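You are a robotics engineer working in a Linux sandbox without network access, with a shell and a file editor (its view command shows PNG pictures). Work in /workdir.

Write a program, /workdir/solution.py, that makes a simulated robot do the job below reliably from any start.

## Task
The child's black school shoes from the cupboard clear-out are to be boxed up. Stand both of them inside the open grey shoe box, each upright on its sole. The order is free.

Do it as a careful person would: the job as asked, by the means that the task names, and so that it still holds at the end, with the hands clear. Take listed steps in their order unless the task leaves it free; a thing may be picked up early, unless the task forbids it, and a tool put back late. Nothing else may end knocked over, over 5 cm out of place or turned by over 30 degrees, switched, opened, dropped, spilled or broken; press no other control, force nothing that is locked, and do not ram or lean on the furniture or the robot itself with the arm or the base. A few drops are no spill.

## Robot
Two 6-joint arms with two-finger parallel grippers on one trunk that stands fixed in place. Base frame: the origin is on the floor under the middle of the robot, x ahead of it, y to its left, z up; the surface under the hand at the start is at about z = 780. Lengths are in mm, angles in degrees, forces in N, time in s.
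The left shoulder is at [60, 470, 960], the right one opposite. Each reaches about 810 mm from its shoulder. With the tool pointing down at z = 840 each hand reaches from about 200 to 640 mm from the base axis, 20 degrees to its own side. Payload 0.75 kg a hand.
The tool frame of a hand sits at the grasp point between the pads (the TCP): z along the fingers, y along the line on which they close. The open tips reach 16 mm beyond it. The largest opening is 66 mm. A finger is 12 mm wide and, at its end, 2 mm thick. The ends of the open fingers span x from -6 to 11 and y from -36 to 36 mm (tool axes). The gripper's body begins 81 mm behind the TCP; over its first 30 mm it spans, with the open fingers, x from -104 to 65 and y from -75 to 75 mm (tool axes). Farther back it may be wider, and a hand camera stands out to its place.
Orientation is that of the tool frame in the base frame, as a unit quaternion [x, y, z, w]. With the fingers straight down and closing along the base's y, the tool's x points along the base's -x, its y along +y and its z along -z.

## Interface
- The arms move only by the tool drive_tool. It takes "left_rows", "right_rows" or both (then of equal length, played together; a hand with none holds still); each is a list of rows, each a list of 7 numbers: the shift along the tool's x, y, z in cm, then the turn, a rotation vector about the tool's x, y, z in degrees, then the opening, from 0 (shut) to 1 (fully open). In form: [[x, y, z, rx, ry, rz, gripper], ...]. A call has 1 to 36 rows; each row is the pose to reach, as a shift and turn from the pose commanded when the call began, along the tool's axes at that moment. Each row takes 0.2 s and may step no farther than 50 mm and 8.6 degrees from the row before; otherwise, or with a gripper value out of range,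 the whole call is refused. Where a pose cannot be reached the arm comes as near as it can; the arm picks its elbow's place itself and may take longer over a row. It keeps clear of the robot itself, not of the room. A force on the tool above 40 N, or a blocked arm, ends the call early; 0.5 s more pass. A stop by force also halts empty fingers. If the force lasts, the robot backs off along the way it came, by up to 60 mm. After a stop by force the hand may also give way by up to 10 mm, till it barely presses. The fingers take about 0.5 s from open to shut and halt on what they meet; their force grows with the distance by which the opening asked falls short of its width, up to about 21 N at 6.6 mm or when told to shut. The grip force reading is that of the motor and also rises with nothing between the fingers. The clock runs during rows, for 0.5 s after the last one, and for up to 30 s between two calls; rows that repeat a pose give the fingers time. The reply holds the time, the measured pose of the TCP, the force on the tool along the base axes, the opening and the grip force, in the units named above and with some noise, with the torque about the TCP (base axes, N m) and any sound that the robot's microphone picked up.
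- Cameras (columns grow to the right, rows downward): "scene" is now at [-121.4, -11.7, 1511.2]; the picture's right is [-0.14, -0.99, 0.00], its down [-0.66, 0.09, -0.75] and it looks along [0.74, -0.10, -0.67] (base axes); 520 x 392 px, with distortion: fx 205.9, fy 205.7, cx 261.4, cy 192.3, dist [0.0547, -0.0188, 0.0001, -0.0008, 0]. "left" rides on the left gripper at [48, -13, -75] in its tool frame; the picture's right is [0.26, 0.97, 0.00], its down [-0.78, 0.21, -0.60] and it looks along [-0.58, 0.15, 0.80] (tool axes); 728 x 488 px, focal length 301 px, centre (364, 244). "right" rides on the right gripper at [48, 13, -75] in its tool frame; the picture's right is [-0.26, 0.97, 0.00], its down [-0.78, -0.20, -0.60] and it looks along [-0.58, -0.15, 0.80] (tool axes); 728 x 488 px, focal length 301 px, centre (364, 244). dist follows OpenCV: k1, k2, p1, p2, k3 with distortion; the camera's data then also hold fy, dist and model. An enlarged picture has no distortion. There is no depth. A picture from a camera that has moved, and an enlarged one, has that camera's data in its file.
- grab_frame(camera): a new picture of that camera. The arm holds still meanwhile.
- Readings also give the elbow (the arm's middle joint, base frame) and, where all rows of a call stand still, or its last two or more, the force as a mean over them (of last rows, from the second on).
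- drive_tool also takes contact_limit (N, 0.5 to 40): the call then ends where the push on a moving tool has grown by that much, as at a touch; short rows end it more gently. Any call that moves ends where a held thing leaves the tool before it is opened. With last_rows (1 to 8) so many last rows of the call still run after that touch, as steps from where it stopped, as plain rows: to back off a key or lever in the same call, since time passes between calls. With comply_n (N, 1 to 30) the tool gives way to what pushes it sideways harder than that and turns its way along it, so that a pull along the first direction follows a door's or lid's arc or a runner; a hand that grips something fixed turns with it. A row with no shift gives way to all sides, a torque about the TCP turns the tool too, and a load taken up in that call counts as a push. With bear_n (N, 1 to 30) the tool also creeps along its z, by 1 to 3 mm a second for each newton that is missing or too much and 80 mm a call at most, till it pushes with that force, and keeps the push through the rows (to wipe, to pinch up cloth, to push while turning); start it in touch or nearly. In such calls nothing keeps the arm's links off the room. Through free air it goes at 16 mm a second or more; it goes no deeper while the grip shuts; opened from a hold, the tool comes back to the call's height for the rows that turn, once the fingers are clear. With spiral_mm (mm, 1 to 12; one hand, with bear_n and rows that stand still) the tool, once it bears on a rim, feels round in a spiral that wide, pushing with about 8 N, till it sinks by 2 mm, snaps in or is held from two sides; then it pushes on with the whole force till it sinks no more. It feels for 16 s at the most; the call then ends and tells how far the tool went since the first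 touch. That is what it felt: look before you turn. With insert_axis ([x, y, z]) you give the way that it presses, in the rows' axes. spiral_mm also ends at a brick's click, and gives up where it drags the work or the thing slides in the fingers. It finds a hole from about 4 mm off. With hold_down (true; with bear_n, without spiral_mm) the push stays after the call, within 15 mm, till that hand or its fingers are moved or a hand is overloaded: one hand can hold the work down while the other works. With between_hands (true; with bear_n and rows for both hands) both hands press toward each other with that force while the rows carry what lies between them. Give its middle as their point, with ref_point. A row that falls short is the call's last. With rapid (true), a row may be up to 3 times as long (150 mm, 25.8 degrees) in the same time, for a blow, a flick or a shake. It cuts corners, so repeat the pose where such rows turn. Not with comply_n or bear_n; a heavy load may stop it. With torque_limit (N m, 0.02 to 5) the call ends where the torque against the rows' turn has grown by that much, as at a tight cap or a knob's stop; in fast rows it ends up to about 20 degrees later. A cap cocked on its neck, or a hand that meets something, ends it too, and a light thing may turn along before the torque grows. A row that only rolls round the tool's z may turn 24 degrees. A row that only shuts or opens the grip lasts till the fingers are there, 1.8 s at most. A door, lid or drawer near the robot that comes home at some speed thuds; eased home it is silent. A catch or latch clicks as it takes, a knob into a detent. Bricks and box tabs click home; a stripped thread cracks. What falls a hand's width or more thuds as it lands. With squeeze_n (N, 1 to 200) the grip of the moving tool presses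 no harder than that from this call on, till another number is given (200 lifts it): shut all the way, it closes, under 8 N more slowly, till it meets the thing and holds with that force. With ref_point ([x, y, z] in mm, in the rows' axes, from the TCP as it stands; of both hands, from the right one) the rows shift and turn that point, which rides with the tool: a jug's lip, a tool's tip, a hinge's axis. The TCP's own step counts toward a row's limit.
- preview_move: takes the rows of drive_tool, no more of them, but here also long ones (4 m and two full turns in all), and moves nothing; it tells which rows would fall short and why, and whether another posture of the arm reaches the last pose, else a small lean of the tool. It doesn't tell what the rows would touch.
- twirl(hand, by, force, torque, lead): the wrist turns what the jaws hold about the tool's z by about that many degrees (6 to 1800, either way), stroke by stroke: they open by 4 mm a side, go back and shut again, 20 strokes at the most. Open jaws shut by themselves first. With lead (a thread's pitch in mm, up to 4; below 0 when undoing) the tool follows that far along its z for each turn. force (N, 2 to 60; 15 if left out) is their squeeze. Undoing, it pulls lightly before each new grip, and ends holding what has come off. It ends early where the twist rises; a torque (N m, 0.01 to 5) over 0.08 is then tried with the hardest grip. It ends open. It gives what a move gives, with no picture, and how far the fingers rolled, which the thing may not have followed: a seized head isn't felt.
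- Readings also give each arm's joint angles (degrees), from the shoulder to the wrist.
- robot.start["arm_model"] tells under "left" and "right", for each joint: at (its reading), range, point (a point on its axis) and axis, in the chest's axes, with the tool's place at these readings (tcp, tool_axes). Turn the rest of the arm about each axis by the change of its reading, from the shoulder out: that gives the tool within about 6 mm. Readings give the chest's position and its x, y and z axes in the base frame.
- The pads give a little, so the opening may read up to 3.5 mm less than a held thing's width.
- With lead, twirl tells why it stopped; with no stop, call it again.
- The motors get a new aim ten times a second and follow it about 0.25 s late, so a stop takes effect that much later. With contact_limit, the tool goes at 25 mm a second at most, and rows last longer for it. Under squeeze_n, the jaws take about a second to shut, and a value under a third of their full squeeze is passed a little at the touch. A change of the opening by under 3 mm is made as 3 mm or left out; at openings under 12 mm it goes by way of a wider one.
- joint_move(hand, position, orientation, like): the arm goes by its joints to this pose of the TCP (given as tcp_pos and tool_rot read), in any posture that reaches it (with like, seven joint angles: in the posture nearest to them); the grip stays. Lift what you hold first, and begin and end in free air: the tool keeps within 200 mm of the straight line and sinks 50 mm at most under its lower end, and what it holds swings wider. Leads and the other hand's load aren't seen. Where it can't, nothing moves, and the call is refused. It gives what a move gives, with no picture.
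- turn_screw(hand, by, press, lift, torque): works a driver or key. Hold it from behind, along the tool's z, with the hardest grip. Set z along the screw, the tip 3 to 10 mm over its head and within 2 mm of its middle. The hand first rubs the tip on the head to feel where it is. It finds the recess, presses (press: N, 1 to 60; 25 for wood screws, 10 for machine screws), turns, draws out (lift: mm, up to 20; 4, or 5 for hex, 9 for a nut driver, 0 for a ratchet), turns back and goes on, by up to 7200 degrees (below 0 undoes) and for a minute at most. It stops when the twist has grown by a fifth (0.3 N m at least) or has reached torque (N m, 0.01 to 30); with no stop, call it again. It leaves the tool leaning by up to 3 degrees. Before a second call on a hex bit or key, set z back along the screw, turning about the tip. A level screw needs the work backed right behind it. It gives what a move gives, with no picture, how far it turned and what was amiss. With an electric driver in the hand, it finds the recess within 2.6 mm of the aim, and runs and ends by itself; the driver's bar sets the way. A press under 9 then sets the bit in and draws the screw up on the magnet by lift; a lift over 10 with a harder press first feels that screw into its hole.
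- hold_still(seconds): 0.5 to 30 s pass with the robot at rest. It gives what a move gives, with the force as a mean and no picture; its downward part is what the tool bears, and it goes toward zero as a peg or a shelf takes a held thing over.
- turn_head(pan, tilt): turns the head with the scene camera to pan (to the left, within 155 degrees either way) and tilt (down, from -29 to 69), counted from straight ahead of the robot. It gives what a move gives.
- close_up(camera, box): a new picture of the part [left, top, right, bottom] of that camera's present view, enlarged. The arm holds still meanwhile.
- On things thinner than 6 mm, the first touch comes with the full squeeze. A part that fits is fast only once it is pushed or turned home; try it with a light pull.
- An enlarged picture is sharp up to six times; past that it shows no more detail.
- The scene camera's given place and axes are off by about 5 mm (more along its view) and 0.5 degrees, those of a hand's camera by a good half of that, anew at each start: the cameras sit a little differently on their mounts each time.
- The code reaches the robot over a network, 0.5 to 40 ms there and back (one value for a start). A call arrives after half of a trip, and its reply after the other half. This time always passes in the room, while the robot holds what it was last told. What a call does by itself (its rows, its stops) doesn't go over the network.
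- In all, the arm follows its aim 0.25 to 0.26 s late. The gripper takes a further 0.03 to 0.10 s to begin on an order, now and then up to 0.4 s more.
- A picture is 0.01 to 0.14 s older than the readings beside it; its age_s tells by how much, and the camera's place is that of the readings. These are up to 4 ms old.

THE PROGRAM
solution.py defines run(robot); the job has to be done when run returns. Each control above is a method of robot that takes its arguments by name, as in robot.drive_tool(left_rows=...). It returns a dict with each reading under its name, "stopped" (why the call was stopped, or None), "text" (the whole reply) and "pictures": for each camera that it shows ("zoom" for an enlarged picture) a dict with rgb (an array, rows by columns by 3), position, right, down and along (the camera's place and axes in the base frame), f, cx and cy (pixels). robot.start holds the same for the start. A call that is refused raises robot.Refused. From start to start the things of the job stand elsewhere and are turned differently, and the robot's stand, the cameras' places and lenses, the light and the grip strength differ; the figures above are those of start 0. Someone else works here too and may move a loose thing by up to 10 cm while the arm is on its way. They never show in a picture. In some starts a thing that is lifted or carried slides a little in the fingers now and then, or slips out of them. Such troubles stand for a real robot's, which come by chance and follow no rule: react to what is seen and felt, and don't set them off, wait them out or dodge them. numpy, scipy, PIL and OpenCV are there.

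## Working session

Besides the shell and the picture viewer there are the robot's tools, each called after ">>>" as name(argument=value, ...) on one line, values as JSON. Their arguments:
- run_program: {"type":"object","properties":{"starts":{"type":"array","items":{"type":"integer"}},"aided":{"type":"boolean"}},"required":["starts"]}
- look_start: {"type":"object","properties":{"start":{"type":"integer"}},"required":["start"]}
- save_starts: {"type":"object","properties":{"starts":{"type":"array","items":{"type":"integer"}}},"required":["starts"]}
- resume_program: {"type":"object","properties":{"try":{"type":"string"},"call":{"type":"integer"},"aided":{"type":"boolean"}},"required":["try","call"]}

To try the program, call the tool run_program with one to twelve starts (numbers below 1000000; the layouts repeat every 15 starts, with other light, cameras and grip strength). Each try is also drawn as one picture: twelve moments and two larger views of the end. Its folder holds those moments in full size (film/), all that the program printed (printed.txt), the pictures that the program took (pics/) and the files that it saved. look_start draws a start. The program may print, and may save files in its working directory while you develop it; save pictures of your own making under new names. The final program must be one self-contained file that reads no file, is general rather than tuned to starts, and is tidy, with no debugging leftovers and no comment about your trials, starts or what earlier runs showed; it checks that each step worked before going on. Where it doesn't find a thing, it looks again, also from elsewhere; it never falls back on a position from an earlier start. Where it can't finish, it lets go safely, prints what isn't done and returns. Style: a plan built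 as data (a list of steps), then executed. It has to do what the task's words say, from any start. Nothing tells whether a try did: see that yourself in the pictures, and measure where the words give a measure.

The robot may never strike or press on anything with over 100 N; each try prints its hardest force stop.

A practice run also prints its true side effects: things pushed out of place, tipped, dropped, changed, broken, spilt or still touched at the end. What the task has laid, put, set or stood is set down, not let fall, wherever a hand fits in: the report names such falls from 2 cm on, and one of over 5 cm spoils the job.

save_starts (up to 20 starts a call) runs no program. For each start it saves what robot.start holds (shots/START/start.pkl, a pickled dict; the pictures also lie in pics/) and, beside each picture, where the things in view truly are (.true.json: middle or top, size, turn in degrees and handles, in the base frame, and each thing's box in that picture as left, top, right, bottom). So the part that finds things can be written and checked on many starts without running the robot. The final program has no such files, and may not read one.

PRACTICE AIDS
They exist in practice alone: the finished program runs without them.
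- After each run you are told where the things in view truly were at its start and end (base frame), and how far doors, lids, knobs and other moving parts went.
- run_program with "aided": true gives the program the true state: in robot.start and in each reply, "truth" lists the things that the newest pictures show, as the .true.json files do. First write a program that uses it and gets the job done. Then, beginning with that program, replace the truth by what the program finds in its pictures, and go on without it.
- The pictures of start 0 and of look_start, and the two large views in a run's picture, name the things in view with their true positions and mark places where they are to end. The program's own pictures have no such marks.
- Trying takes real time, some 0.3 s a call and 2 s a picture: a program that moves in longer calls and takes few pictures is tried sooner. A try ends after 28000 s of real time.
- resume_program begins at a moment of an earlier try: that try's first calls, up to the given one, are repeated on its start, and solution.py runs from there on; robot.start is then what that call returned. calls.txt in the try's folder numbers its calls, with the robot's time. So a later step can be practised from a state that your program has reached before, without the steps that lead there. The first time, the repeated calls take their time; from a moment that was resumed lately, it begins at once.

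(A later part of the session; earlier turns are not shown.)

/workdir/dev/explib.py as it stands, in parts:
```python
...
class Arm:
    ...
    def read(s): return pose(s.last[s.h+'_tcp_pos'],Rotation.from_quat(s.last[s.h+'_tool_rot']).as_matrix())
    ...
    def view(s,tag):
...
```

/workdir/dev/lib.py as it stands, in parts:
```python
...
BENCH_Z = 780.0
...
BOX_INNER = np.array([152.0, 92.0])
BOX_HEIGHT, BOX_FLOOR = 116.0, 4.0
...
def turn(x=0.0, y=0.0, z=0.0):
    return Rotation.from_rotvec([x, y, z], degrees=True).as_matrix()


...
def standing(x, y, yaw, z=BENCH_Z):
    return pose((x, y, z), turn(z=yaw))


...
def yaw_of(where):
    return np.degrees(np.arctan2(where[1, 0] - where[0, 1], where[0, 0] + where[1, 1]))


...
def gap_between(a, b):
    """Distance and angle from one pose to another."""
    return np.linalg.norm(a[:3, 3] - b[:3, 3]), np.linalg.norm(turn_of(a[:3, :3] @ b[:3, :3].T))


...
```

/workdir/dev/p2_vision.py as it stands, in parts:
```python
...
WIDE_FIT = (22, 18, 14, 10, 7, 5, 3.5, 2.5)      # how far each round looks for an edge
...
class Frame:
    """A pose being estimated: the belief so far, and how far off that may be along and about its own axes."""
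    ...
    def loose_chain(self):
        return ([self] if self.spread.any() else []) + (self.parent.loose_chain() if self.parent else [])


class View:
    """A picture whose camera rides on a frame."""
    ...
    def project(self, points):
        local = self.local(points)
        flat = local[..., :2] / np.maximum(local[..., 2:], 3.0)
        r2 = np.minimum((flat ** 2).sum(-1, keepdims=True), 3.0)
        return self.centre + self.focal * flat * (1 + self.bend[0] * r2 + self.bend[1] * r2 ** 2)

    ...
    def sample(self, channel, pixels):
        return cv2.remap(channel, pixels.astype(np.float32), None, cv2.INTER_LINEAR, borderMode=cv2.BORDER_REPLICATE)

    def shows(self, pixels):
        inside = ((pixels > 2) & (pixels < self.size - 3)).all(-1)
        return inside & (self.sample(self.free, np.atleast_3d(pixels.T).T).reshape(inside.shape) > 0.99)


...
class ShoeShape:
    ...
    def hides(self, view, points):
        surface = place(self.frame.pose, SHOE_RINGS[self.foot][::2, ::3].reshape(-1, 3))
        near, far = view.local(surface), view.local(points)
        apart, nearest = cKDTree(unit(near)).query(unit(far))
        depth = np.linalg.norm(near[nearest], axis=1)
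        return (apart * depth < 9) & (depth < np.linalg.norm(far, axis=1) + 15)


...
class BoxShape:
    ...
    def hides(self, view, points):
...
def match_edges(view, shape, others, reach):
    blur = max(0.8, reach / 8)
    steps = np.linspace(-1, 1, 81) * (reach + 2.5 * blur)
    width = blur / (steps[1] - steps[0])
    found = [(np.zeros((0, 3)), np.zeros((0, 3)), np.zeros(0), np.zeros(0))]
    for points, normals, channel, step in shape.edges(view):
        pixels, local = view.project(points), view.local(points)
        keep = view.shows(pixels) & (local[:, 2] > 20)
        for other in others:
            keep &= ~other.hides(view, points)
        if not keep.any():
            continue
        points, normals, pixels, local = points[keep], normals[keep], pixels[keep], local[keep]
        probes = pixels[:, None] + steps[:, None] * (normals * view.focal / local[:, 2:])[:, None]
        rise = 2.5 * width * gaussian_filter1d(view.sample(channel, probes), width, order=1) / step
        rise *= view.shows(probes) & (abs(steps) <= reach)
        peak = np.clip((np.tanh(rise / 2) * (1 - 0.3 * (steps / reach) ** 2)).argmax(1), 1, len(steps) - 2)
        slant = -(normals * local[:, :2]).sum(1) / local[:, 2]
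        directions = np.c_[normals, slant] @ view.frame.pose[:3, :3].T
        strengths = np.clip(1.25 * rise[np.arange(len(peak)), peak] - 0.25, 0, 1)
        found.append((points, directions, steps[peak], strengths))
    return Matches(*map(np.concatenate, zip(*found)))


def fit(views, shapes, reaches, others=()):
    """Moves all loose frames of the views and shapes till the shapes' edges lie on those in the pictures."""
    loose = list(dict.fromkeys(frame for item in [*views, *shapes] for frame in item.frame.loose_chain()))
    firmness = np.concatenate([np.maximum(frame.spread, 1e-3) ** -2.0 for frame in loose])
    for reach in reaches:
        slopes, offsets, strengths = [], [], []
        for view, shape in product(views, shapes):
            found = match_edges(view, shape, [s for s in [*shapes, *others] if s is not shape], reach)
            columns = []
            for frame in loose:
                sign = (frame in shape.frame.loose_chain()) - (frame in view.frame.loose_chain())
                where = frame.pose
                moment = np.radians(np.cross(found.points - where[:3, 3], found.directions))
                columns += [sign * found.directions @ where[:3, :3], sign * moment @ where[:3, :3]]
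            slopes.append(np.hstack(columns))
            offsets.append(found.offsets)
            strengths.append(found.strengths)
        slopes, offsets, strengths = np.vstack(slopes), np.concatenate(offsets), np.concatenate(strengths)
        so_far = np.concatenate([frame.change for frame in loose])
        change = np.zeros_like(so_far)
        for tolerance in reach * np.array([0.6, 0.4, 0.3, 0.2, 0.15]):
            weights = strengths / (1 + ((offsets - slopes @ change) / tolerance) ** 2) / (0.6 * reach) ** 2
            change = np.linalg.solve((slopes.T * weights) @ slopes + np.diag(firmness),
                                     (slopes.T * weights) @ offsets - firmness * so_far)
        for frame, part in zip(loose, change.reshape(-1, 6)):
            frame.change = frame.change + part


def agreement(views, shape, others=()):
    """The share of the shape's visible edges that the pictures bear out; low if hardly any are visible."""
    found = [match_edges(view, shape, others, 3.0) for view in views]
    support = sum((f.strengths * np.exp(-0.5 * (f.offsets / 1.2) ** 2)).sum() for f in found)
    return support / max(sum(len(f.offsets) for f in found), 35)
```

```bash
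cd /workdir; cat dev/exp_lib.py; cat dev/base.py dev/data.py; echo ------; tail -n 120 solution.py
```

```text
class View:
    def __init__(self, picture, correction=np.eye(4)):
        self.rgb = picture["rgb"]
        axes = np.stack([picture["right"], picture["down"], picture["along"]], 1)
        self.pose = correction @ pose(picture["position"], axes)
        self.focal = np.array([picture["f"], picture.get("fy", picture["f"])])
        self.centre = np.array([picture["cx"], picture["cy"]])
        self.dist = picture.get("dist", np.zeros(5))
        soft = cv2.GaussianBlur(self.rgb.astype(np.float32), (0, 0), 0.7)
        self.red = np.log(soft[..., 0] + 8)
        self.grey = np.log(soft.mean(2) + 8)
        self.free = np.ones(self.red.shape, np.uint8)
    def project(self, points):
        local = (points - self.pose[:3, 3]) @ self.pose[:3, :3]
        flat = local[..., :2] / np.maximum(local[..., 2:], 5.0)
        r2 = np.minimum((flat ** 2).sum(-1, keepdims=True), 3.0)
        return self.centre + self.focal * flat * (1 + self.dist[0] * r2 + self.dist[1] * r2 ** 2)

def outline(uv,step=4):
    lo=uv.min((0,1))-4; g=np.round((uv-lo)*16).astype(np.int32)
    w,h=(uv.max((0,1))-lo+5).astype(int)
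    m=np.zeros((h,w),np.uint8)
    cv2.polylines(m,list(g),True,1,1,8,4); cv2.polylines(m,list(np.ascontiguousarray(g.transpose(1,0,2))),False,1,1,8,4)
    c=max(cv2.findContours(m,cv2.RETR_EXTERNAL,cv2.CHAIN_APPROX_NONE)[0],key=len)[:,0]+lo
    t=gaussian_filter1d(c,4,axis=0,order=1,mode='wrap')[::step]; c=c[::step]
    t=unit(t); n=np.stack([-t[:,1],t[:,0]],1)
    flat=uv.reshape(-1,2); _,near=cKDTree(flat).query(c,8)
    d=flat[near]-c[:,None]
    sc=(d*n[:,None]).sum(2)-0.15*abs((d*t[:,None]).sum(2))
    idx,first=np.unique(near[np.arange(len(c)),sc.argmax(1)],return_index=True)
    return idx,n[first]
def search(F,ok,p,n,reach,sig):
    pad=int(3*sig)+1; s=np.arange(-reach-pad,reach+pad+.1,.5)
    q=(p[:,None]+s[None,:,None]*n[:,None]).astype(np.float32)
    prof=cv2.remap(F,q,None,cv2.INTER_LINEAR,borderMode=cv2.BORDER_REPLICATE)
    g=gaussian_filter1d(prof,sig*2,axis=1,order=1)*2*sig*2.5
    k=2*pad; g=g[:,k:-k]; s=s[k:-k]
    good=cv2.remap(ok,np.ascontiguousarray(q[:,k:-k]),None,cv2.INTER_NEAREST).all(1)
    j=np.clip((g*(1-.3*(s/reach)**2)).argmax(1),1,len(s)-2); i=np.arange(len(p))
    a,b,c=g[i,j-1],g[i,j],g[i,j+1]
    off=s[j]+.5*np.clip(.5*(a-c)/np.minimum(a-2*b+c,-1e-9),-1,1)
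    return off,np.clip((b-.12)/.4,0,1)*good
def fit_shoe(v,M,foot,pivot,st,sr,sched):
    M0=M.copy()
    for reach,sig,inner in sched:
        P=place(M,SHOE_RINGS[foot]); uv=v.project(P); idx,n=outline(uv); flat=uv.reshape(-1,2); Pf=P.reshape(-1,3)
        off,w=search(v.red,v.free,flat[idx],n,reach,sig)
        if inner:
            k=uv[-3]; t=unit(np.roll(k,-1,0)-np.roll(k,1,0)); n2=np.stack([-t[:,1],t[:,0]],1); n2*=np.sign(((k-k.mean(0))*n2).sum())
            ring=len(uv)-5+(uv[-5:]*n2).sum(2).argmin(0); i2=(ring*96+np.arange(96))[::2]; n2=n2[::2]
            o2,w2=search(v.grey,v.free,flat[i2],n2,reach,sig)
            idx=np.r_[idx,i2];n=np.r_[n,n2];off=np.r_[off,o2];w=np.r_[w,w2]
        Q=Pf[idx]; Jp=np.stack([((v.project(Q+.1*e)-flat[idx])*n).sum(1)*10 for e in np.eye(3)],1)
        D=M@inverse(M0); c=place(D,pivot)
        J=np.c_[Jp,np.radians(np.cross(Q-c,Jp))]; Pi=np.diag([st**-2.]*3+[sr**-2.]*3); e=-np.r_[c-pivot,turn_of(D)]
        d=np.zeros(6); s=reach/3
        for it in range(5):
            r=off-J@d; ww=w/(1+(r/(s*(1.6-.3*it)))**2)/s**2/4
            d=np.linalg.solve((J.T*ww)@J+Pi,(J.T*ww)@off+Pi@e)
        M=pose(c+d[:3],turn(*d[3:]))@pose(-c)@M
    return M,np.sqrt((np.minimum(r**2,9)*w).sum()/w.sum())

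LOG=[]; OUT=[]
def say(*a): OUT.append(' '.join(str(np.round(x,1)) if not isinstance(x,str) and x is not None else str(x) for x in a))
class Arm:
    def __init__(s,robot,h):
        s.r=robot; s.h=h; s.last=robot.start; s.aim=s.read(); s.grip=1.; s.E=np.eye(3); s.e=np.zeros(3)
        s.sh=np.array([60,470 if h=='left' else -470])
    def read(s): return pose(s.last[s.h+'_tcp_pos'],Rotation.from_quat(s.last[s.h+'_tool_rot']).as_matrix())
    def true(s): T=s.read(); return pose(T[:3,3]+s.e,s.E@T[:3,:3])
    def learn(s,T): R=s.read(); s.E=T[:3,:3]@R[:3,:3].T; s.e=T[:3,3]-R[:3,3]
    def call(s,name,tag,**kw):
        r=getattr(s.r,name)(**kw); LOG.append((name,tag,kw,r))
        if 'left_tcp_pos' in r: s.last=r
        return r
    def go(s,T,tag='',lag=False,step=40,grip=None,hold=0,**kw):
        if grip is not None: s.grip=grip
        G=pose(T[:3,3]-s.e,s.E.T@T[:3,:3]); R=s.read()
        if lag: G=pose(G[:3,3]+s.aim[:3,3]-R[:3,3],s.aim[:3,:3]@R[:3,:3].T@G[:3,:3])
        def hy(T):
            az=np.degrees(np.arctan2(*(T[:2,3]-s.sh)[::-1])); y=az+wrap(yaw_of(T@POINT_DOWN)-az)
            return y,turn_of((T@POINT_DOWN)[:3,:3]@turn(z=-y))
        y0,l0=hy(s.aim); y1,l1=hy(G); p0=s.aim[:3,3]; p1=G[:3,3]
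        n=int(max(np.linalg.norm(p1-p0)/step,(abs(y1-y0)+np.linalg.norm(l1-l0))/7.5))+1
        path=[pose(p0+t*(p1-p0),turn(*(l0+t*(l1-l0)))@turn(z=y0+t*(y1-y0)))@POINT_DOWN for t in np.arange(1,n+1)/n]+[G]*hold
        for k in range(0,len(path),22):
            rel=[inverse(s.aim)@P for P in path[k:k+22]]
            r=s.call('drive_tool',tag,**{s.h+'_rows':[[*(D[:3,3]/10),*turn_of(D),s.grip] for D in rel]},**kw)
            s.aim=path[k:k+22][-1]
            if r['stopped']: s.aim=s.read(); break
        N=s.true()
        say(tag,s.h,'err',N[:3,3]-T[:3,3],turn_of(N@inverse(T)),'F',r[s.h+'_wrist_force'],'w',r[s.h+'_grip_width'],r[s.h+'_finger_force'],r['stopped'],r.get('sound'))
        return r
    def view(s,tag):
        r=s.call('grab_frame',tag,camera=s.h); v=View(r['pictures'][s.h],s.true()@inverse(s.read()))
        w=s.last[s.h+'_grip_width']/2
        for sg in (1,-1):
            P=np.array([[x*hx,sg*(w+y),z] for z,hx,th in ((17,8,4),(-45,20,29),(-60,20,29)) for x in (1,-1) for y in (-2,th)])
            cv2.fillConvexPoly(v.free,cv2.convexHull(np.clip(v.project(place(s.true(),P)),-3000,3000).astype(np.int32)),0)
        v.free=cv2.erode(v.free,np.ones((15,15),np.uint8))
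        for t in r.get('truth',[]):
            if t['name']=='school shoe': say('   truth',t['centre'],t['yaw'],t['tilt'],t['foot_top_z'])
        return v
def show(v,M,foot,name):
    im=(255*(v.rgb[:,:,::-1]/255.)**.6).astype(np.uint8).copy(); im[v.free==0]//=2
    uv=v.project(place(M,SHOE_RINGS[foot])); idx,n=outline(uv)
    for p in np.r_[uv.reshape(-1,2)[idx],uv[-1]]: cv2.circle(im,tuple(np.round(p).astype(int)),1,(0,255,0),-1)
    cv2.imwrite(name,im)
def finish():
    import pickle; pickle.dump(LOG,open('log.pkl','wb')); open('out.txt','w').write('\n'.join(OUT)+'\n')
import numpy as np, cv2, pickle, time
from scipy.spatial.transform import Rotation as Rot

VERBOSE=False
def tool_R(yaw, lean=(0,0)):
    R0 = np.diag([-1.,1,-1])
    return Rot.from_rotvec(np.radians([lean[0],lean[1],0])).as_matrix() @ Rot.from_euler('z',yaw,degrees=True).as_matrix() @ R0

class Rig:
    def __init__(s, robot):
        s.r=robot; s.last=robot.start; s.grip={'left':1.0,'right':1.0}; s.log=[]
    def pose(s,h):
        return np.array(s.last[h+'_tcp_pos'],float), Rot.from_quat(s.last[h+'_tool_rot']).as_matrix()
    def call(s,name,tag='',**kw):
        r=getattr(s.r,name)(**kw)
        if 'left_tcp_pos' in r: s.last=r
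        s.log.append((name,tag,kw,r))
        return r
    def rows(s,h,p,R,step=40,turn=7.5,n=None):
        p0,R0=s.pose(h)
        d=R0.T@(np.array(p,float)-p0); w=Rot.from_matrix(R0.T@R).as_rotvec(degrees=True)
        k=max(1,int(np.ceil(max(np.linalg.norm(d)/step,np.linalg.norm(w)/turn))))
        k=max(k,n or 0)
        return [list(d*(i+1)/k/10)+list(w*(i+1)/k)+[s.grip[h]] for i in range(k)]
    def move(s,h,p,R,tag='',step=40,**kw):
        r=s.call('drive_tool',tag=tag,**{h+'_rows':s.rows(h,p,R,step=step)},**kw)
        q,Q=s.pose(h)
        if VERBOSE: print(tag,h,'err',np.round(q-p,1),np.round(Rot.from_matrix(Q@R.T).as_rotvec(degrees=True),1),'F',r[h+'_wrist_force'],'w',r[h+'_grip_width'],r['stopped'],list(r.get('pictures',{})))
        return r
    def save(s):
        pickle.dump(s.log,open('log.pkl','wb'))

def project(cam,P):
    d=np.atleast_2d(P)-cam['position']
    z=d@cam['along']; x=d@cam['right']/z; y=d@cam['down']/z
    if 'dist' in cam:
        k1,k2,p1,p2,k3=cam['dist']; r2=x*x+y*y; g=1+k1*r2+k2*r2**2+k3*r2**3
        x,y=x*g+2*p1*x*y+p2*(r2+2*x*x), y*g+p1*(r2+2*y*y)+2*p2*x*y
    return np.stack([cam['cx']+cam['f']*x,cam['cy']+cam.get('fy',cam['f'])*y],-1)
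import pickle,numpy as np,sys,cv2
sys.path.insert(0,'/workdir/dev')
from base import *
def gm(im,g=0.6): return (255*(im/255.)**g).astype(np.uint8)
def views():
    out=[]
    for s in range(1,13):
        L=pickle.load(open(f'/workdir/runs/003_start{s}/log.pkl','rb'))
        sh=[t for t in L[0][3]['truth'] if t['name']=='school shoe']
        k=0
        for n,tag,kw,r in L:
            if 'left_tcp_pos' in r: last=r
            if tag=='school shoe':
                t=sh[k];k+=1
                out.append(dict(s=s,kind='zoom',cam=r['pictures']['zoom'],t=t,side=1 if t['centre'][1]>0 else -1))
            if n=='grab_frame' and tag=='view':
                h=kw['camera']; t=sorted(sh,key=lambda t:-t['centre'][1])[h=='right']
                out.append(dict(s=s,kind=h,cam=r['pictures'][h],t=t,side=1 if t['centre'][1]>0 else -1,tcp=last[h+'_tcp_pos'],rot=last[h+'_tool_rot'],q=last[h+'_joint angles']))
    return out
------
    g=gaussian_filter1d(prof,sig*2,axis=1,order=1)*2*sig*2.5
    k=2*pad; g=g[:,k:-k]; s=s[k:-k]
    good=cv2.remap(ok,np.ascontiguousarray(q[:,k:-k]),None,cv2.INTER_NEAREST).all(1)
    j=np.clip((g*(1-.3*(s/reach)**2)).argmax(1),1,len(s)-2); i=np.arange(len(p))
    a,b,c=g[i,j-1],g[i,j],g[i,j+1]
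    off=s[j]+.5*np.clip(.5*(a-c)/np.minimum(a-2*b+c,-1e-9),-1,1)
    return off,np.clip((b-.12)/.4,0,1)*good
def fit_shoe(v,M,foot,pivot,st,sr,sched):
    M0=M.copy()
    for reach,sig,inner in sched:
        P=place(M,SHOE_RINGS[foot]); uv=v.project(P); idx,n=outline(uv); flat=uv.reshape(-1,2); Pf=P.reshape(-1,3)
        off,w=search(v.red,v.free,flat[idx],n,reach,sig)
        if inner:
            k=uv[-3]; t=unit(np.roll(k,-1,0)-np.roll(k,1,0)); n2=np.stack([-t[:,1],t[:,0]],1); n2*=np.sign(((k-k.mean(0))*n2).sum())
            ring=len(uv)-5+(uv[-5:]*n2).sum(2).argmin(0); i2=(ring*96+np.arange(96))[::2]; n2=n2[::2]
            o2,w2=search(v.grey,v.free,flat[i2],n2,reach,sig)
            idx=np.r_[idx,i2];n=np.r_[n,n2];off=np.r_[off,o2];w=np.r_[w,w2]
        Q=Pf[idx]; Jp=np.stack([((v.project(Q+.1*e)-flat[idx])*n).sum(1)*10 for e in np.eye(3)],1)
        D=M@inverse(M0); c=place(D,pivot)
        J=np.c_[Jp,np.radians(np.cross(Q-c,Jp))]; Pi=np.diag([st**-2.]*3+[sr**-2.]*3); e=-np.r_[c-pivot,turn_of(D)]
        d=np.zeros(6); s=reach/3
        for it in range(5):
            r=off-J@d; ww=w/(1+(r/(s*(1.6-.3*it)))**2)/s**2/4
            d=np.linalg.solve((J.T*ww)@J+Pi,(J.T*ww)@off+Pi@e)
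        M=pose(c+d[:3],turn(*d[3:]))@pose(-c)@M
    return M,np.sqrt((np.minimum(r**2,9)*w).sum()/w.sum())

LOG=[]; OUT=[]
def say(*a): OUT.append(' '.join(str(np.round(x,1)) if not isinstance(x,str) and x is not None else str(x) for x in a))
class Arm:
    def __init__(s,robot,h):
        s.r=robot; s.h=h; s.last=robot.start; s.aim=s.read(); s.grip=1.; s.E=np.eye(3); s.e=np.zeros(3)
        s.sh=np.array([60,470 if h=='left' else -470])
    def read(s): return pose(s.last[s.h+'_tcp_pos'],Rotation.from_quat(s.last[s.h+'_tool_rot']).as_matrix())
    def true(s): T=s.read(); return pose(T[:3,3]+s.e,s.E@T[:3,:3])
    def learn(s,T): R=s.read(); s.E=T[:3,:3]@R[:3,:3].T; s.e=T[:3,3]-R[:3,3]
    def call(s,name,tag,**kw):
        r=getattr(s.r,name)(**kw); LOG.append((name,tag,kw,r))
        if 'left_tcp_pos' in r: s.last=r
        return r
    def go(s,T,tag='',lag=False,step=40,grip=None,hold=0,**kw):
        if grip is not None: s.grip=grip
        G=pose(T[:3,3]-s.e,s.E.T@T[:3,:3]); R=s.read()
        if lag: G=pose(G[:3,3]+s.aim[:3,3]-R[:3,3],s.aim[:3,:3]@R[:3,:3].T@G[:3,:3])
        def hy(T):
            az=np.degrees(np.arctan2(*(T[:2,3]-s.sh)[::-1])); y=az+wrap(yaw_of(T@POINT_DOWN)-az)
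            return y,turn_of((T@POINT_DOWN)[:3,:3]@turn(z=-y))
        y0,l0=hy(s.aim); y1,l1=hy(G); p0=s.aim[:3,3]; p1=G[:3,3]
        n=int(max(np.linalg.norm(p1-p0)/step,(abs(y1-y0)+np.linalg.norm(l1-l0))/7.5))+1
        path=[pose(p0+t*(p1-p0),turn(*(l0+t*(l1-l0)))@turn(z=y0+t*(y1-y0)))@POINT_DOWN for t in np.arange(1,n+1)/n]+[G]*hold
        for k in range(0,len(path),22):
            rel=[inverse(s.aim)@P for P in path[k:k+22]]
            r=s.call('drive_tool',tag,**{s.h+'_rows':[[*(D[:3,3]/10),*turn_of(D),s.grip] for D in rel]},**kw)
            s.aim=path[k:k+22][-1]
            if r['stopped']: s.aim=s.read(); break
        N=s.true()
        say(tag,s.h,'err',N[:3,3]-T[:3,3],turn_of(N@inverse(T)),'F',r[s.h+'_wrist_force'],'w',r[s.h+'_grip_width'],r[s.h+'_finger_force'],r['stopped'],r.get('sound'))
        return r
    def view(s,tag):
        r=s.call('grab_frame',tag,camera=s.h); v=View(r['pictures'][s.h],s.true()@inverse(s.read()))
        w=s.last[s.h+'_grip_width']/2
        for sg in (1,-1):
            P=np.array([[x*hx,sg*(w+y),z] for z,hx,th in ((17,8,4),(-45,20,29),(-60,20,29)) for x in (1,-1) for y in (-2,th)])
            cv2.fillConvexPoly(v.free,cv2.convexHull(np.clip(v.project(place(s.true(),P)),-3000,3000).astype(np.int32)),0)
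        v.free=cv2.erode(v.free,np.ones((15,15),np.uint8))
        for t in r.get('truth',[]):
            if t['name']=='school shoe': say('   truth',t['centre'],t['yaw'],t['tilt'],t['foot_top_z'])
        return v
def show(v,M,foot,name):
    im=(255*(v.rgb[:,:,::-1]/255.)**.6).astype(np.uint8).copy(); im[v.free==0]//=2
    uv=v.project(place(M,SHOE_RINGS[foot])); idx,n=outline(uv)
    for p in np.r_[uv.reshape(-1,2)[idx],uv[-1]]: cv2.circle(im,tuple(np.round(p).astype(int)),1,(0,255,0),-1)
    cv2.imwrite(name,im)
def finish():
    import pickle; pickle.dump(LOG,open('log.pkl','wb')); open('out.txt','w').write('\n'.join(OUT)+'\n')

def run(robot):
    np.set_printoptions(suppress=True)
    arms={h:Arm(robot,h) for h in ('left','right')}
    park={'left':pose([230,480,1080])@POINT_DOWN,'right':pose([200,-620,1080])@POINT_DOWN}
    WIDE=[(30,4,0),(24,3,0),(16,3,0),(12,2,1),(8,1.5,1),(5,1,1),(4,1,1)]
    arms['right'].go(park['right'])
    for h,foot in (('left',1),('right',-1)):
      A=arms[h]
      def truth():
        r=A.call('grab_frame','truth',camera=h); t=[t for t in r['truth'] if t['name']=='school shoe' and t['centre'][1]*foot>0][0]
        return standing(*t['centre'][:2],t['yaw']),t
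      t=[t for t in robot.start['truth'] if t['name']=='school shoe' and t['centre'][1]*foot>0][0]; M=standing(*t['centre'][:2],t['yaw'])
      for k,(gx,wall,cam,gz) in enumerate([(-45,1,0,50),(-45,-1,180,50),(-45,1,180,50),(-45,-1,0,50)]):
        if h=='right': gx=-55
        G=pose([gx,foot*(wall*25-1.5),gz],turn(z=cam+(0 if wall>0 else -5*foot)))@POINT_DOWN
        say('=====',h,gx,'medial' if wall>0 else 'lateral',cam,gz)
        n0=len(OUT)
        for rep in range(2):
            A.go(shifted(M@G,z=110),'look',grip=.5)
            v=A.view('look'); M,_=truth(); M2,rms=fit_shoe(v,M,foot,A.true()[:3,3],8,3,WIDE); A.learn(M@inverse(M2)@A.true())
            A.go(shifted(M@G,z=50),'pre'); A.go(shifted(M@G,z=40),'pre2',lag=True)
            M3,_=truth()
            if gap_between(M,M3)[0]<3: break
            M=M3
        v=A.view('pre'); M2,rms=fit_shoe(v,M,foot,A.true()[:3,3],5,1.5,WIDE[2:]); A.learn(M@inverse(M2)@A.true())
        A.go(M@G,'down',lag=True,step=5,contact_limit=10)
        v=A.view('down')
        del OUT[n0:-4]
        A.go(M@G,'shut',lag=True,grip=0,hold=3); n0=len(OUT)
        v=A.view('shut'); t1=truth()[1]
        A.go(shifted(M@G,z=130),'lift',step=25); v=A.view('lift'); t2=truth()[1]
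        sc=View(robot.start['pictures']['scene']); u=sc.project(A.true()[:3,3]+[0,0,0])
        A.call('close_up','lift',camera='scene',box=[int(u[0]-60),int(u[1]-45),int(u[0]+60),int(u[1]+45)])
        tl=A.true()
        A.go(shifted(M@G,z=30),'back',step=25); v=A.view('back'); t3=truth()[1]; tb=A.true()
        del OUT[n0:]
        for t in (t1,t2,t3): say('   t',t['centre'],t['yaw']-yaw_of(M),t['tilt'],t['foot_top_z'])
        say('   tool lift',tl[2,3]-gz,turn_of(inverse(M)@tl@inverse(G)),'back',tb[2,3]-gz,turn_of(inverse(M)@tb@inverse(G)))
        A.go(shifted(M@G,z=-8),'set',lag=True,step=3,contact_limit=6)
        A.go(A.true(),'open',lag=True,grip=.3,hold=2); n0=len(OUT)
        A.go(shifted(M@G,z=100),'up',step=25)
        M2,t=truth(); del OUT[n0:]; say('now',(inverse(M)@M2)[:2,3],yaw_of(inverse(M)@M2),t['tilt']); M=M2
      A.go(park[h])
    finish()
```

View /workdir/start0/pics/000_scene.png

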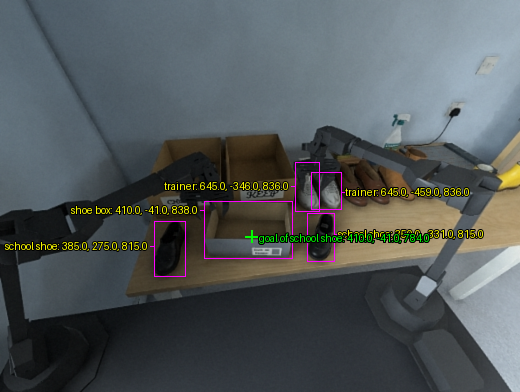

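```bash
cd /workdir; python3 -c "
import pickle,numpy as np
np.set_printoptions(suppress=True,precision=2)
L=pickle.load(open('runs/003_start2/log.pkl','rb'))
for n,tag,kw,r in L:
    print(n,tag,{k:v for k,v in kw.items() if 'rows' not in k},list(r.get('pictures',{})))
for t in L[0][3]['truth']: print(t)
print({k:v for k,v in L[0][3].items() if k not in('pictures','truth','text')})
for s in range(1,13):
    L=pickle.load(open(f'runs/003_start{s}/log.pkl','rb'))
    p=L[0][3]['pictures']['scene']
    print(s,L[0][3]['head pan, tilt'] if 'head pan, tilt' in L[0][3] else None,p['position'],p['f'],p['dist'])
"; ls runs/003_start2 runs/003_start2/*/ | head -60
```

```text
start  {} ['scene', 'right', 'left']
drive_tool park {} []
drive_tool park {} []
grab_frame  {'camera': 'scene'} ['scene']
close_up school shoe {'camera': 'scene', 'box': [104, 164, 212, 245]} ['zoom']
close_up school shoe {'camera': 'scene', 'box': [307, 153, 411, 231]} ['zoom']
close_up shoe box {'camera': 'scene', 'box': [193, 125, 360, 251]} ['zoom']
drive_tool view {} []
grab_frame view {'camera': 'left'} ['left']
drive_tool view {} []
grab_frame view {'camera': 'left'} ['left']
drive_tool view {} []
grab_frame view {'camera': 'left'} ['left']
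drive_tool park {} []
drive_tool view {} []
grab_frame view {'camera': 'right'} ['right']
drive_tool view {} []
grab_frame view {'camera': 'right'} ['right']
drive_tool view {} []
grab_frame view {'camera': 'right'} ['right']
drive_tool park {} []
{'name': 'school shoe', 'centre': [396.0, 269.0, 815.0], 'size': [206.0, 86.0, 70.0], 'yaw': -115.0, 'tilt': 0, 'foot_top_z': [780.0, 850.0]}
{'name': 'shoe box', 'top': [388.0, -149.0, 784.0], 'size': [304.0, 184.0], 'yaw': -173.0}
{'name': 'school shoe', 'centre': [341.0, -446.0, 815.0], 'size': [206.0, 86.0, 70.0], 'yaw': -160.0, 'tilt': 0, 'foot_top_z': [780.0, 850.0]}
{'name': 'shoe box', 'centre': [388.0, -149.0, 838.0], 'size': [311.0, 191.0, 116.0], 'yaw': -173.0, 'tilt': 0, 'foot_top_z': [780.0, 896.0]}
{'name': 'trainer', 'centre': [645.0, -396.0, 836.0], 'size': [274.0, 101.0, 113.0], 'yaw': 179.0, 'tilt': 0, 'foot_top_z': [780.0, 893.0]}
{'name': 'trainer', 'centre': [645.0, -509.0, 836.0], 'size': [274.0, 101.0, 113.0], 'yaw': -178.0, 'tilt': 0, 'foot_top_z': [780.0, 893.0]}
{'name': 'keep box', 'centre': [790.0, -165.0, 865.0], 'size': [310.0, 440.0, 170.0], 'yaw': -90.0, 'tilt': 0, 'foot_top_z': [780.0, 950.0]}
{'name': 'smooth leather loafer', 'centre': [650.0, -641.0, 823.0], 'size': [291.0, 99.0, 85.0], 'yaw': 179.0, 'tilt': 0, 'foot_top_z': [780.0, 865.0]}
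{'stopped': None, 't': 0.0, 'left_tcp_pos': [290.4, 10.2, 1063.6], 'left_tool_rot': [0.0, 1.0, 0.007, -0.003], 'left_wrist_force': [0.9, -1.5, 0.7], 'left_torque': [-0.05, 0.05, -0.02], 'left_grip_width': 66.1, 'left_finger_force': 0.0, 'left_joint angles': [63.4, 40.3, 0.0, 27.6, 0.0, 113.0, 63.3], 'left_elbow': [166.9, 256.0, 1150.0], 'right_tcp_pos': [426.3, -336.1, 960.5], 'right_tool_rot': [0.0, 1.0, -0.002, -0.004], 'right_wrist_force': [0.3, 1.3, -0.8], 'right_torque': [-0.03, 0.02, 0.0], 'right_grip_width': 66.1, 'right_finger_force': 0.0, 'right_joint angles': [20.1, 8.9, 0.0, 98.0, 0.0, 73.8, 20.0], 'right_elbow': [159.1, -434.0, 1247.1], 'chest position': [0.0, 0.1, 959.9], 'chest axes': [[1.0, -0.0002, 0.0], [0.0002, 1.0, 0.0], [0.0, 0.0, 1.0]], 'head pan, tilt': [-8.8, 51.9], 'arm_model': {'left': {'at': [63.39, 40.28, 0.0, 27.61, -0.01, 113.0, 63.34], 'range': [[-175.0, 175.0], [-104.0, 70.0], [0.0, 0.0], [2.0, 178.0], [-175.0, 175.0], [-105.0, 126.0], [-175.0, 175.0]], 'point': [[60.0, 470.0, -48.1], [60.0, 470.0, 0.0], [60.0, 470.0, 0.0], [167.2, 256.0, 190.3], [250.2, 90.3, 265.6], [291.7, 7.5, 303.3], [291.0, 8.9, 198.5]], 'axis': [[0.0, 0.0, -1.0], [0.8941, 0.4479, 0.0], [0.0, 0.0, 0.0], [0.8941, 0.4479, 0.0], [-0.415, 0.8283, -0.3764], [0.894, 0.448, 0.0002], [0.0068, -0.0139, 0.9999]], 'slides': [False, False, False, False, False, False, False], 'tcp': [290.4, 10.2, 103.5], 'tool_axes': [[-1.0, 0.0, 0.006], [0.0001, 0.9999, 0.0139], [-0.006, 0.0139, -0.9999]]}, 'right': {'at': [20.11, 8.86, 0.0, 98.0, 0.01, 73.76, 20.02], 'range': [[-175.0, 175.0], [-104.0, 70.0], [0.0, 0.0], [2.0, 178.0], [-175.0, 175.0], [-105.0, 126.0], [-175.0, 175.0]], 'point': [[60.0, -470.0, -48.0], [60.0, -470.0, 0.0], [60.0, -470.0, 0.0], [158.7, -433.9, 287.2], [338.4, -368.1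, 229.2], [428.3, -335.2, 200.2], [427.2, -335.5, 95.5]], 'axis': [[0.0, 0.0, 1.0], [-0.3438, 0.939, 0.0], [0.0, 0.0, 0.0], [-0.3438, 0.939, 0.0], [0.8986, 0.329, -0.2901], [-0.3438, 0.939, 0.0001], [-0.0103, -0.0036, -0.9999]], 'slides': [False, False, False, False, False, False, False], 'tcp': [426.3, -335.9, 0.5], 'tool_axes': [[-1.0, -0.0007, 0.0095], [-0.0008, 1.0, -0.0036], [-0.0095, -0.0036, -0.9999]]}}}
1 [-1.9, 49.8] [-127.6   -2.7 1499.7] 219.6 [ 0.05 -0.02  0.   -0.    0.  ]
2 [-8.8, 51.9] [-130.6  -11.8 1496.8] 236.2 [ 0.05 -0.02  0.   -0.    0.  ]
3 [-10.0, 53.1] [-132.   -13.2 1495.2] 253.7 [ 0.05 -0.02  0.   -0.    0.  ]
4 [-10.5, 53.6] [-132.7  -13.8 1494.5] 250.4 [ 0.05 -0.02  0.   -0.    0.  ]
5 [-12.0, 58.8] [-138.7  -14.5 1487.9] 218.2 [ 0.05 -0.02  0.   -0.    0.  ]
6 [-5.4, 41.1] [-120.4   -8.1 1512.3] 201.5 [ 0.05 -0.02  0.   -0.    0.  ]
7 [-2.3, 43.6] [-122.1   -3.5 1508.6] 200.8 [ 0.05 -0.02  0.   -0.    0.  ]
8 [-0.7, 43.7] [-122.2   -0.9 1508.5] 251.6 [ 0.05 -0.02  0.   -0.    0.  ]
9 [-1.4, 56.9] [-135.    -1.7 1490.3] 250.2 [ 0.05 -0.02  0.   -0.    0.  ]
10 [-10.7, 54.9] [-131.   -14.3 1488.3] 207.2 [ 0.05 -0.02  0.   -0.    0.  ]
11 [-5.4, 60.8] [-139.9   -6.3 1485.4] 247.2 [ 0.05 -0.02  0.   -0.    0.  ]
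12 [-1.5, 58.3] [-136.6   -1.8 1488.5] 220.5 [ 0.05 -0.02  0.   -0.    0.  ]
runs/003_start2:
calls.txt
film
film.png
log.pkl
pics
printed.txt
solution.py

runs/003_start2/film/:
00_0s.png
01_6s.png
02_6s.png
03_6s.png
04_6s.png
05_13s.png
06_13s.png
07_19s.png
08_19s.png
09_24s.png
10_24s.png
11_24s.png

runs/003_start2/pics/:
000_left.json
000_left.png
000_right.json
000_right.png
000_scene.json
000_scene.png
004_scene.json
004_scene.png
005_zoom.json
005_zoom.png
006_zoom.json
006_zoom.png
007_zoom.json
007_zoom.png
009_left.json
009_left.png
011_left.json
011_left.png
014_left.json
014_left.png
017_right.json
017_right.png
020_right.json
020_right.png
022_right.json
022_right.png
```

```bash
cd /workdir/dev; python3 - <<'EOF'
import re
s=open('p2_vision.py').read()
s=s.replace('''def fit(views, shapes, reaches, others=()):
    """Moves all loose frames of the views and shapes till the shapes' edges lie on those in the pictures."""
    loose = list(dict.fromkeys(frame for item in [*views, *shapes] for frame in item.frame.loose_chain()))
''','''def loose_frames(items):
    return list(dict.fromkeys(frame for item in items for frame in item.frame.loose_chain()))


def fit(views, shapes, reaches, others=()):
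    """Moves all loose frames of the views and shapes till the shapes' edges lie on those in the pictures."""
    loose = loose_frames([*views, *shapes])
''')
s=s.replace('''match_edges(view, shape, [s for s in [*shapes, *others] if s is not shape], reach)''','''match_edges(view, shape, [*shapes, *others], reach)''')
s=s.replace('''            keep &= ~other.hides(view, points)''','''            if other is not shape:
                keep &= ~other.hides(view, points)''')
open('p2_vision.py','w').write(s)
EOF
cat > p3_search.py <<'EOF'


# ---------------------------------------------------------------- searching pictures

CELL = 4.0
MAP = np.stack(np.meshgrid(np.arange(100, 760, CELL), np.arange(-760, 600, CELL), indexing="ij"), -1)
ON_BENCH = (40, 40, 0, 0, 0, 20)
CONVINCING = 0.55       # agreement from which a fit is believed


def from_above(view, channel, z):
    """A channel of the picture, laid on the map as if all that it shows were at one height; NaN where unseen."""
    pixels = view.project(np.dstack([MAP, np.full(MAP.shape[:2], z)]))
    return np.where(view.shows(pixels), view.sample(channel, pixels), np.nan)


def outside_by(half, points):
    """How far points lie outside a centred rectangle; negative inside."""
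    return (abs(points[..., :2]) - half).max(-1)


def likely_places(image, half, inner, outer, yaw_step, count, apart):
    """Where and how turned a rectangle best parts a low inner band of the map from a high outer one."""
    offsets = np.stack(np.meshgrid(*[np.arange(-50, 51) * CELL] * 2, indexing="ij"), -1)
    image = np.nan_to_num(image, nan=np.nanmean(image)).astype(np.float32)
    yaws = np.arange(0, 180, yaw_step)
    scores = []
    for yaw in yaws:
        distance = outside_by(half, offsets @ turn(z=yaw)[:2, :2])
        low, high = ((distance > band[0]) & (distance <= band[1]) for band in (inner, outer))
        scores.append(cv2.filter2D(image, -1, high / high.sum() - low / low.sum()))
    best_yaw, score = yaws[np.argmax(scores, 0)], np.max(scores, 0)
    places = []
    for _ in range(count):
        cell = np.unravel_index(score.argmax(), score.shape)
        places.append(standing(*MAP[cell], best_yaw[cell]))
        score[np.linalg.norm(MAP - MAP[cell], axis=2) < apart] = -np.inf
    return places


def find_box(view):
    """The pose of the box, which is grey on the rim and outside but brown within, or None."""
    blueness = from_above(view, view.blue, BENCH_Z + BOX_HEIGHT)
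    brown = np.nanpercentile(blueness, 20)
    found = []
    for guess in likely_places(np.clip(blueness - brown, 0, 0.4), BOX_INNER, (-16, -3), (-1, 6), 3, 8, 25):
        shape = BoxShape(Frame(guess, ON_BENCH))
        fit([view], [shape], WIDE_FIT)
        found.append((agreement([view], shape), shape.frame.pose))
    return sorted(found, key=lambda item: -item[0])
EOF
cat p1_geometry.py p2_vision.py p3_search.py > lib.py
cat > t.py <<'EOF'
import pickle,time
from lib import *
np.set_printoptions(suppress=True,precision=2)
I=np.eye(4)
for s in range(1,13):
    L=pickle.load(open(f'/workdir/runs/003_start{s}/log.pkl','rb'))
    tb=[t for t in L[0][3]['truth'] if t['name']=='shoe box' and 'centre' in t][0]
    p=[r for n,tag,kw,r in L if n=='grab_frame' and kw['camera']=='scene'][0]['pictures']['scene']
    z=[r for n,tag,kw,r in L if tag=='shoe box'][0]['pictures']['zoom']
    for pic in (p,z):
        v=View(pic,Frame(I),I); t=time.time(); f=find_box(v)
        print(s,'%.1fs'%(time.time()-t),[(round(a,2),np.round(M[:2,3]-tb['centre'][:2]).astype(int).tolist(),round((yaw_of(M)-tb['yaw']+90)%180-90,1)) for a,M in f[:1]+[x for x in f if gap_between(x[1],f[0][1])[0]>15][:1]],sum(gap_between(x[1],f[0][1])[0]<15 for x in f))
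EOF
python3 t.py
```

```text
1 0.6s [(np.float64(0.07), [31, 197], np.float64(-87.9)), (np.float64(0.07), [-28, 257], np.float64(2.8))] 1
1 0.6s [(np.float64(0.77), [-1, 6], np.float64(-0.6)), (np.float64(0.35), [300, 221], np.float64(-86.2))] 1
2 0.7s [(np.float64(0.3), [-3, 1], np.float64(0.3)), (np.float64(0.18), [-55, -66], np.float64(-90.0))] 1
2 0.7s [(np.float64(0.64), [-6, 1], np.float64(-0.1)), (np.float64(0.36), [30, 6], np.float64(0.1))] 3
3 0.7s [(np.float64(0.1), [-127, 187], np.float64(-83.4)), (np.float64(0.09), [359, 309], np.float64(6.7))] 1
3 0.6s [(np.float64(0.66), [-11, -2], np.float64(-0.5)), (np.float64(0.27), [293, -111], np.float64(-83.2))] 1
4 0.6s [(np.float64(0.15), [-32, 311], np.float64(-88.9)), (np.float64(0.12), [401, 391], np.float64(-88.9))] 1
4 0.6s [(np.float64(0.71), [1, 2], np.float64(0.3)), (np.float64(0.29), [-93, 3], np.float64(0.7))] 2
5 0.7s [(np.float64(0.16), [-3, 8], np.float64(-0.7)), (np.float64(0.09), [404, 381], np.float64(74.3))] 1
5 0.6s [(np.float64(0.78), [-7, 10], np.float64(-0.5)), (np.float64(0.35), [11, -62], np.float64(-0.6))] 3
6 0.6s [(np.float64(0.09), [-115, 130], np.float64(-12.6)), (np.float64(0.09), [-28, 189], np.float64(77.3))] 1
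6 0.6s [(np.float64(0.82), [-2, -15], np.float64(-0.4)), (np.float64(0.46), [-7, 8], np.float64(-0.2))] 2
7 0.7s [(np.float64(0.19), [-4, 3], np.float64(0.3)), (np.float64(0.11), [-54, -65], np.float64(-89.6))] 1
7 0.6s [(np.float64(0.73), [-7, 3], np.float64(-0.2)), (np.float64(0.44), [-75, -7], np.float64(-0.1))] 2
8 0.7s [(np.float64(0.15), [12, 2], np.float64(-1.0)), (np.float64(0.1), [-122, 177], np.float64(81.6))] 1
8 0.6s [(np.float64(0.75), [9, 3], np.float64(-0.4)), (np.float64(0.27), [303, -100], np.float64(81.7))] 3
9 0.7s [(np.float64(0.21), [7, 8], np.float64(-0.7)), (np.float64(0.11), [-43, 278], np.float64(-74.5))] 1
9 0.7s [(np.float64(0.71), [6, 6], np.float64(-0.8)), (np.float64(0.3), [21, 59], np.float64(-1.0))] 3
10 0.7s [(np.float64(0.1), [-108, 247], np.float64(-1.1)), (np.float64(0.09), [-48, 307], np.float64(89.2))] 1
10 0.6s [(np.float64(0.42), [-3, -3], np.float64(0.3)), (np.float64(0.32), [298, -28], np.float64(-1.1))] 1
11 0.6s [(np.float64(0.24), [0, -4], np.float64(-0.4)), (np.float64(0.12), [44, 72], np.float64(89.7))] 1
11 0.6s [(np.float64(0.7), [-2, -1], np.float64(-0.5)), (np.float64(0.37), [43, 71], np.float64(89.4))] 3
12 0.6s [(np.float64(0.23), [10, -13], np.float64(-0.8)), (np.float64(0.09), [360, 188], np.float64(86.4))] 1
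12 0.6s [(np.float64(0.55), [7, -8], np.float64(-0.9)), (np.float64(0.38), [64, 54], np.float64(89.1))] 2
```

```bash
cd /workdir/dev; cat > viz.py <<'EOF'
from lib import *
def gm(im,g=0.6): return (255*(im/255.)**g).astype(np.uint8)
def draw(pic,v,shapes,others=(),base=None,scale=1):
    im=np.ascontiguousarray(gm(pic['rgb'][:,:,::-1])) if base is None else base.copy()
    im[v.free==0]=im[v.free==0]//2+np.array([40,0,40],np.uint8)
    if scale!=1: im=cv2.resize(im,None,fx=scale,fy=scale,interpolation=cv2.INTER_CUBIC)
    for sh in shapes:
        f=match_edges(v,sh,[*shapes,*others],3.0)
        good=f.strengths*np.exp(-.5*(f.offsets/1.2)**2)
        for p,g in zip(v.project(f.points),good):
            cv2.circle(im,tuple(np.round((p+.5)*scale-.5).astype(int)),1,(0,int(255*g),int(255*(1-g))),-1)
    return im
def sheet(ims,cols,name='a.png'):
    h=max(i.shape[0] for i in ims); w=max(i.shape[1] for i in ims)
    rows=-(-len(ims)//cols); out=np.zeros((rows*h,cols*w,3),np.uint8)
    for k,i in enumerate(ims): out[k//cols*h:k//cols*h+i.shape[0],k%cols*w:k%cols*w+i.shape[1]]=i
    cv2.imwrite('/workdir/dev/'+name,out)
EOF
cat > t.py <<'EOF'
import pickle,time
from viz import *
I=np.eye(4); ims=[]
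for s in (10,12,2):
    L=pickle.load(open(f'/workdir/runs/003_start{s}/log.pkl','rb'))
    z=[r for n,tag,kw,r in L if tag=='shoe box'][0]['pictures']['zoom']
    v=View(z,Frame(I),I); f=find_box(v)
    ims.append(gm(z['rgb'][:,:,::-1]))
    b=np.clip((v.blue-np.median(v.blue)+.3)*255/1.0,0,255).astype(np.uint8); ims.append(cv2.cvtColor(b,cv2.COLOR_GRAY2BGR))
    ims.append(draw(z,v,[BoxShape(Frame(f[0][1]))]))
sheet(ims,3)
EOF
python3 t.py
```

```text
(no output)
```

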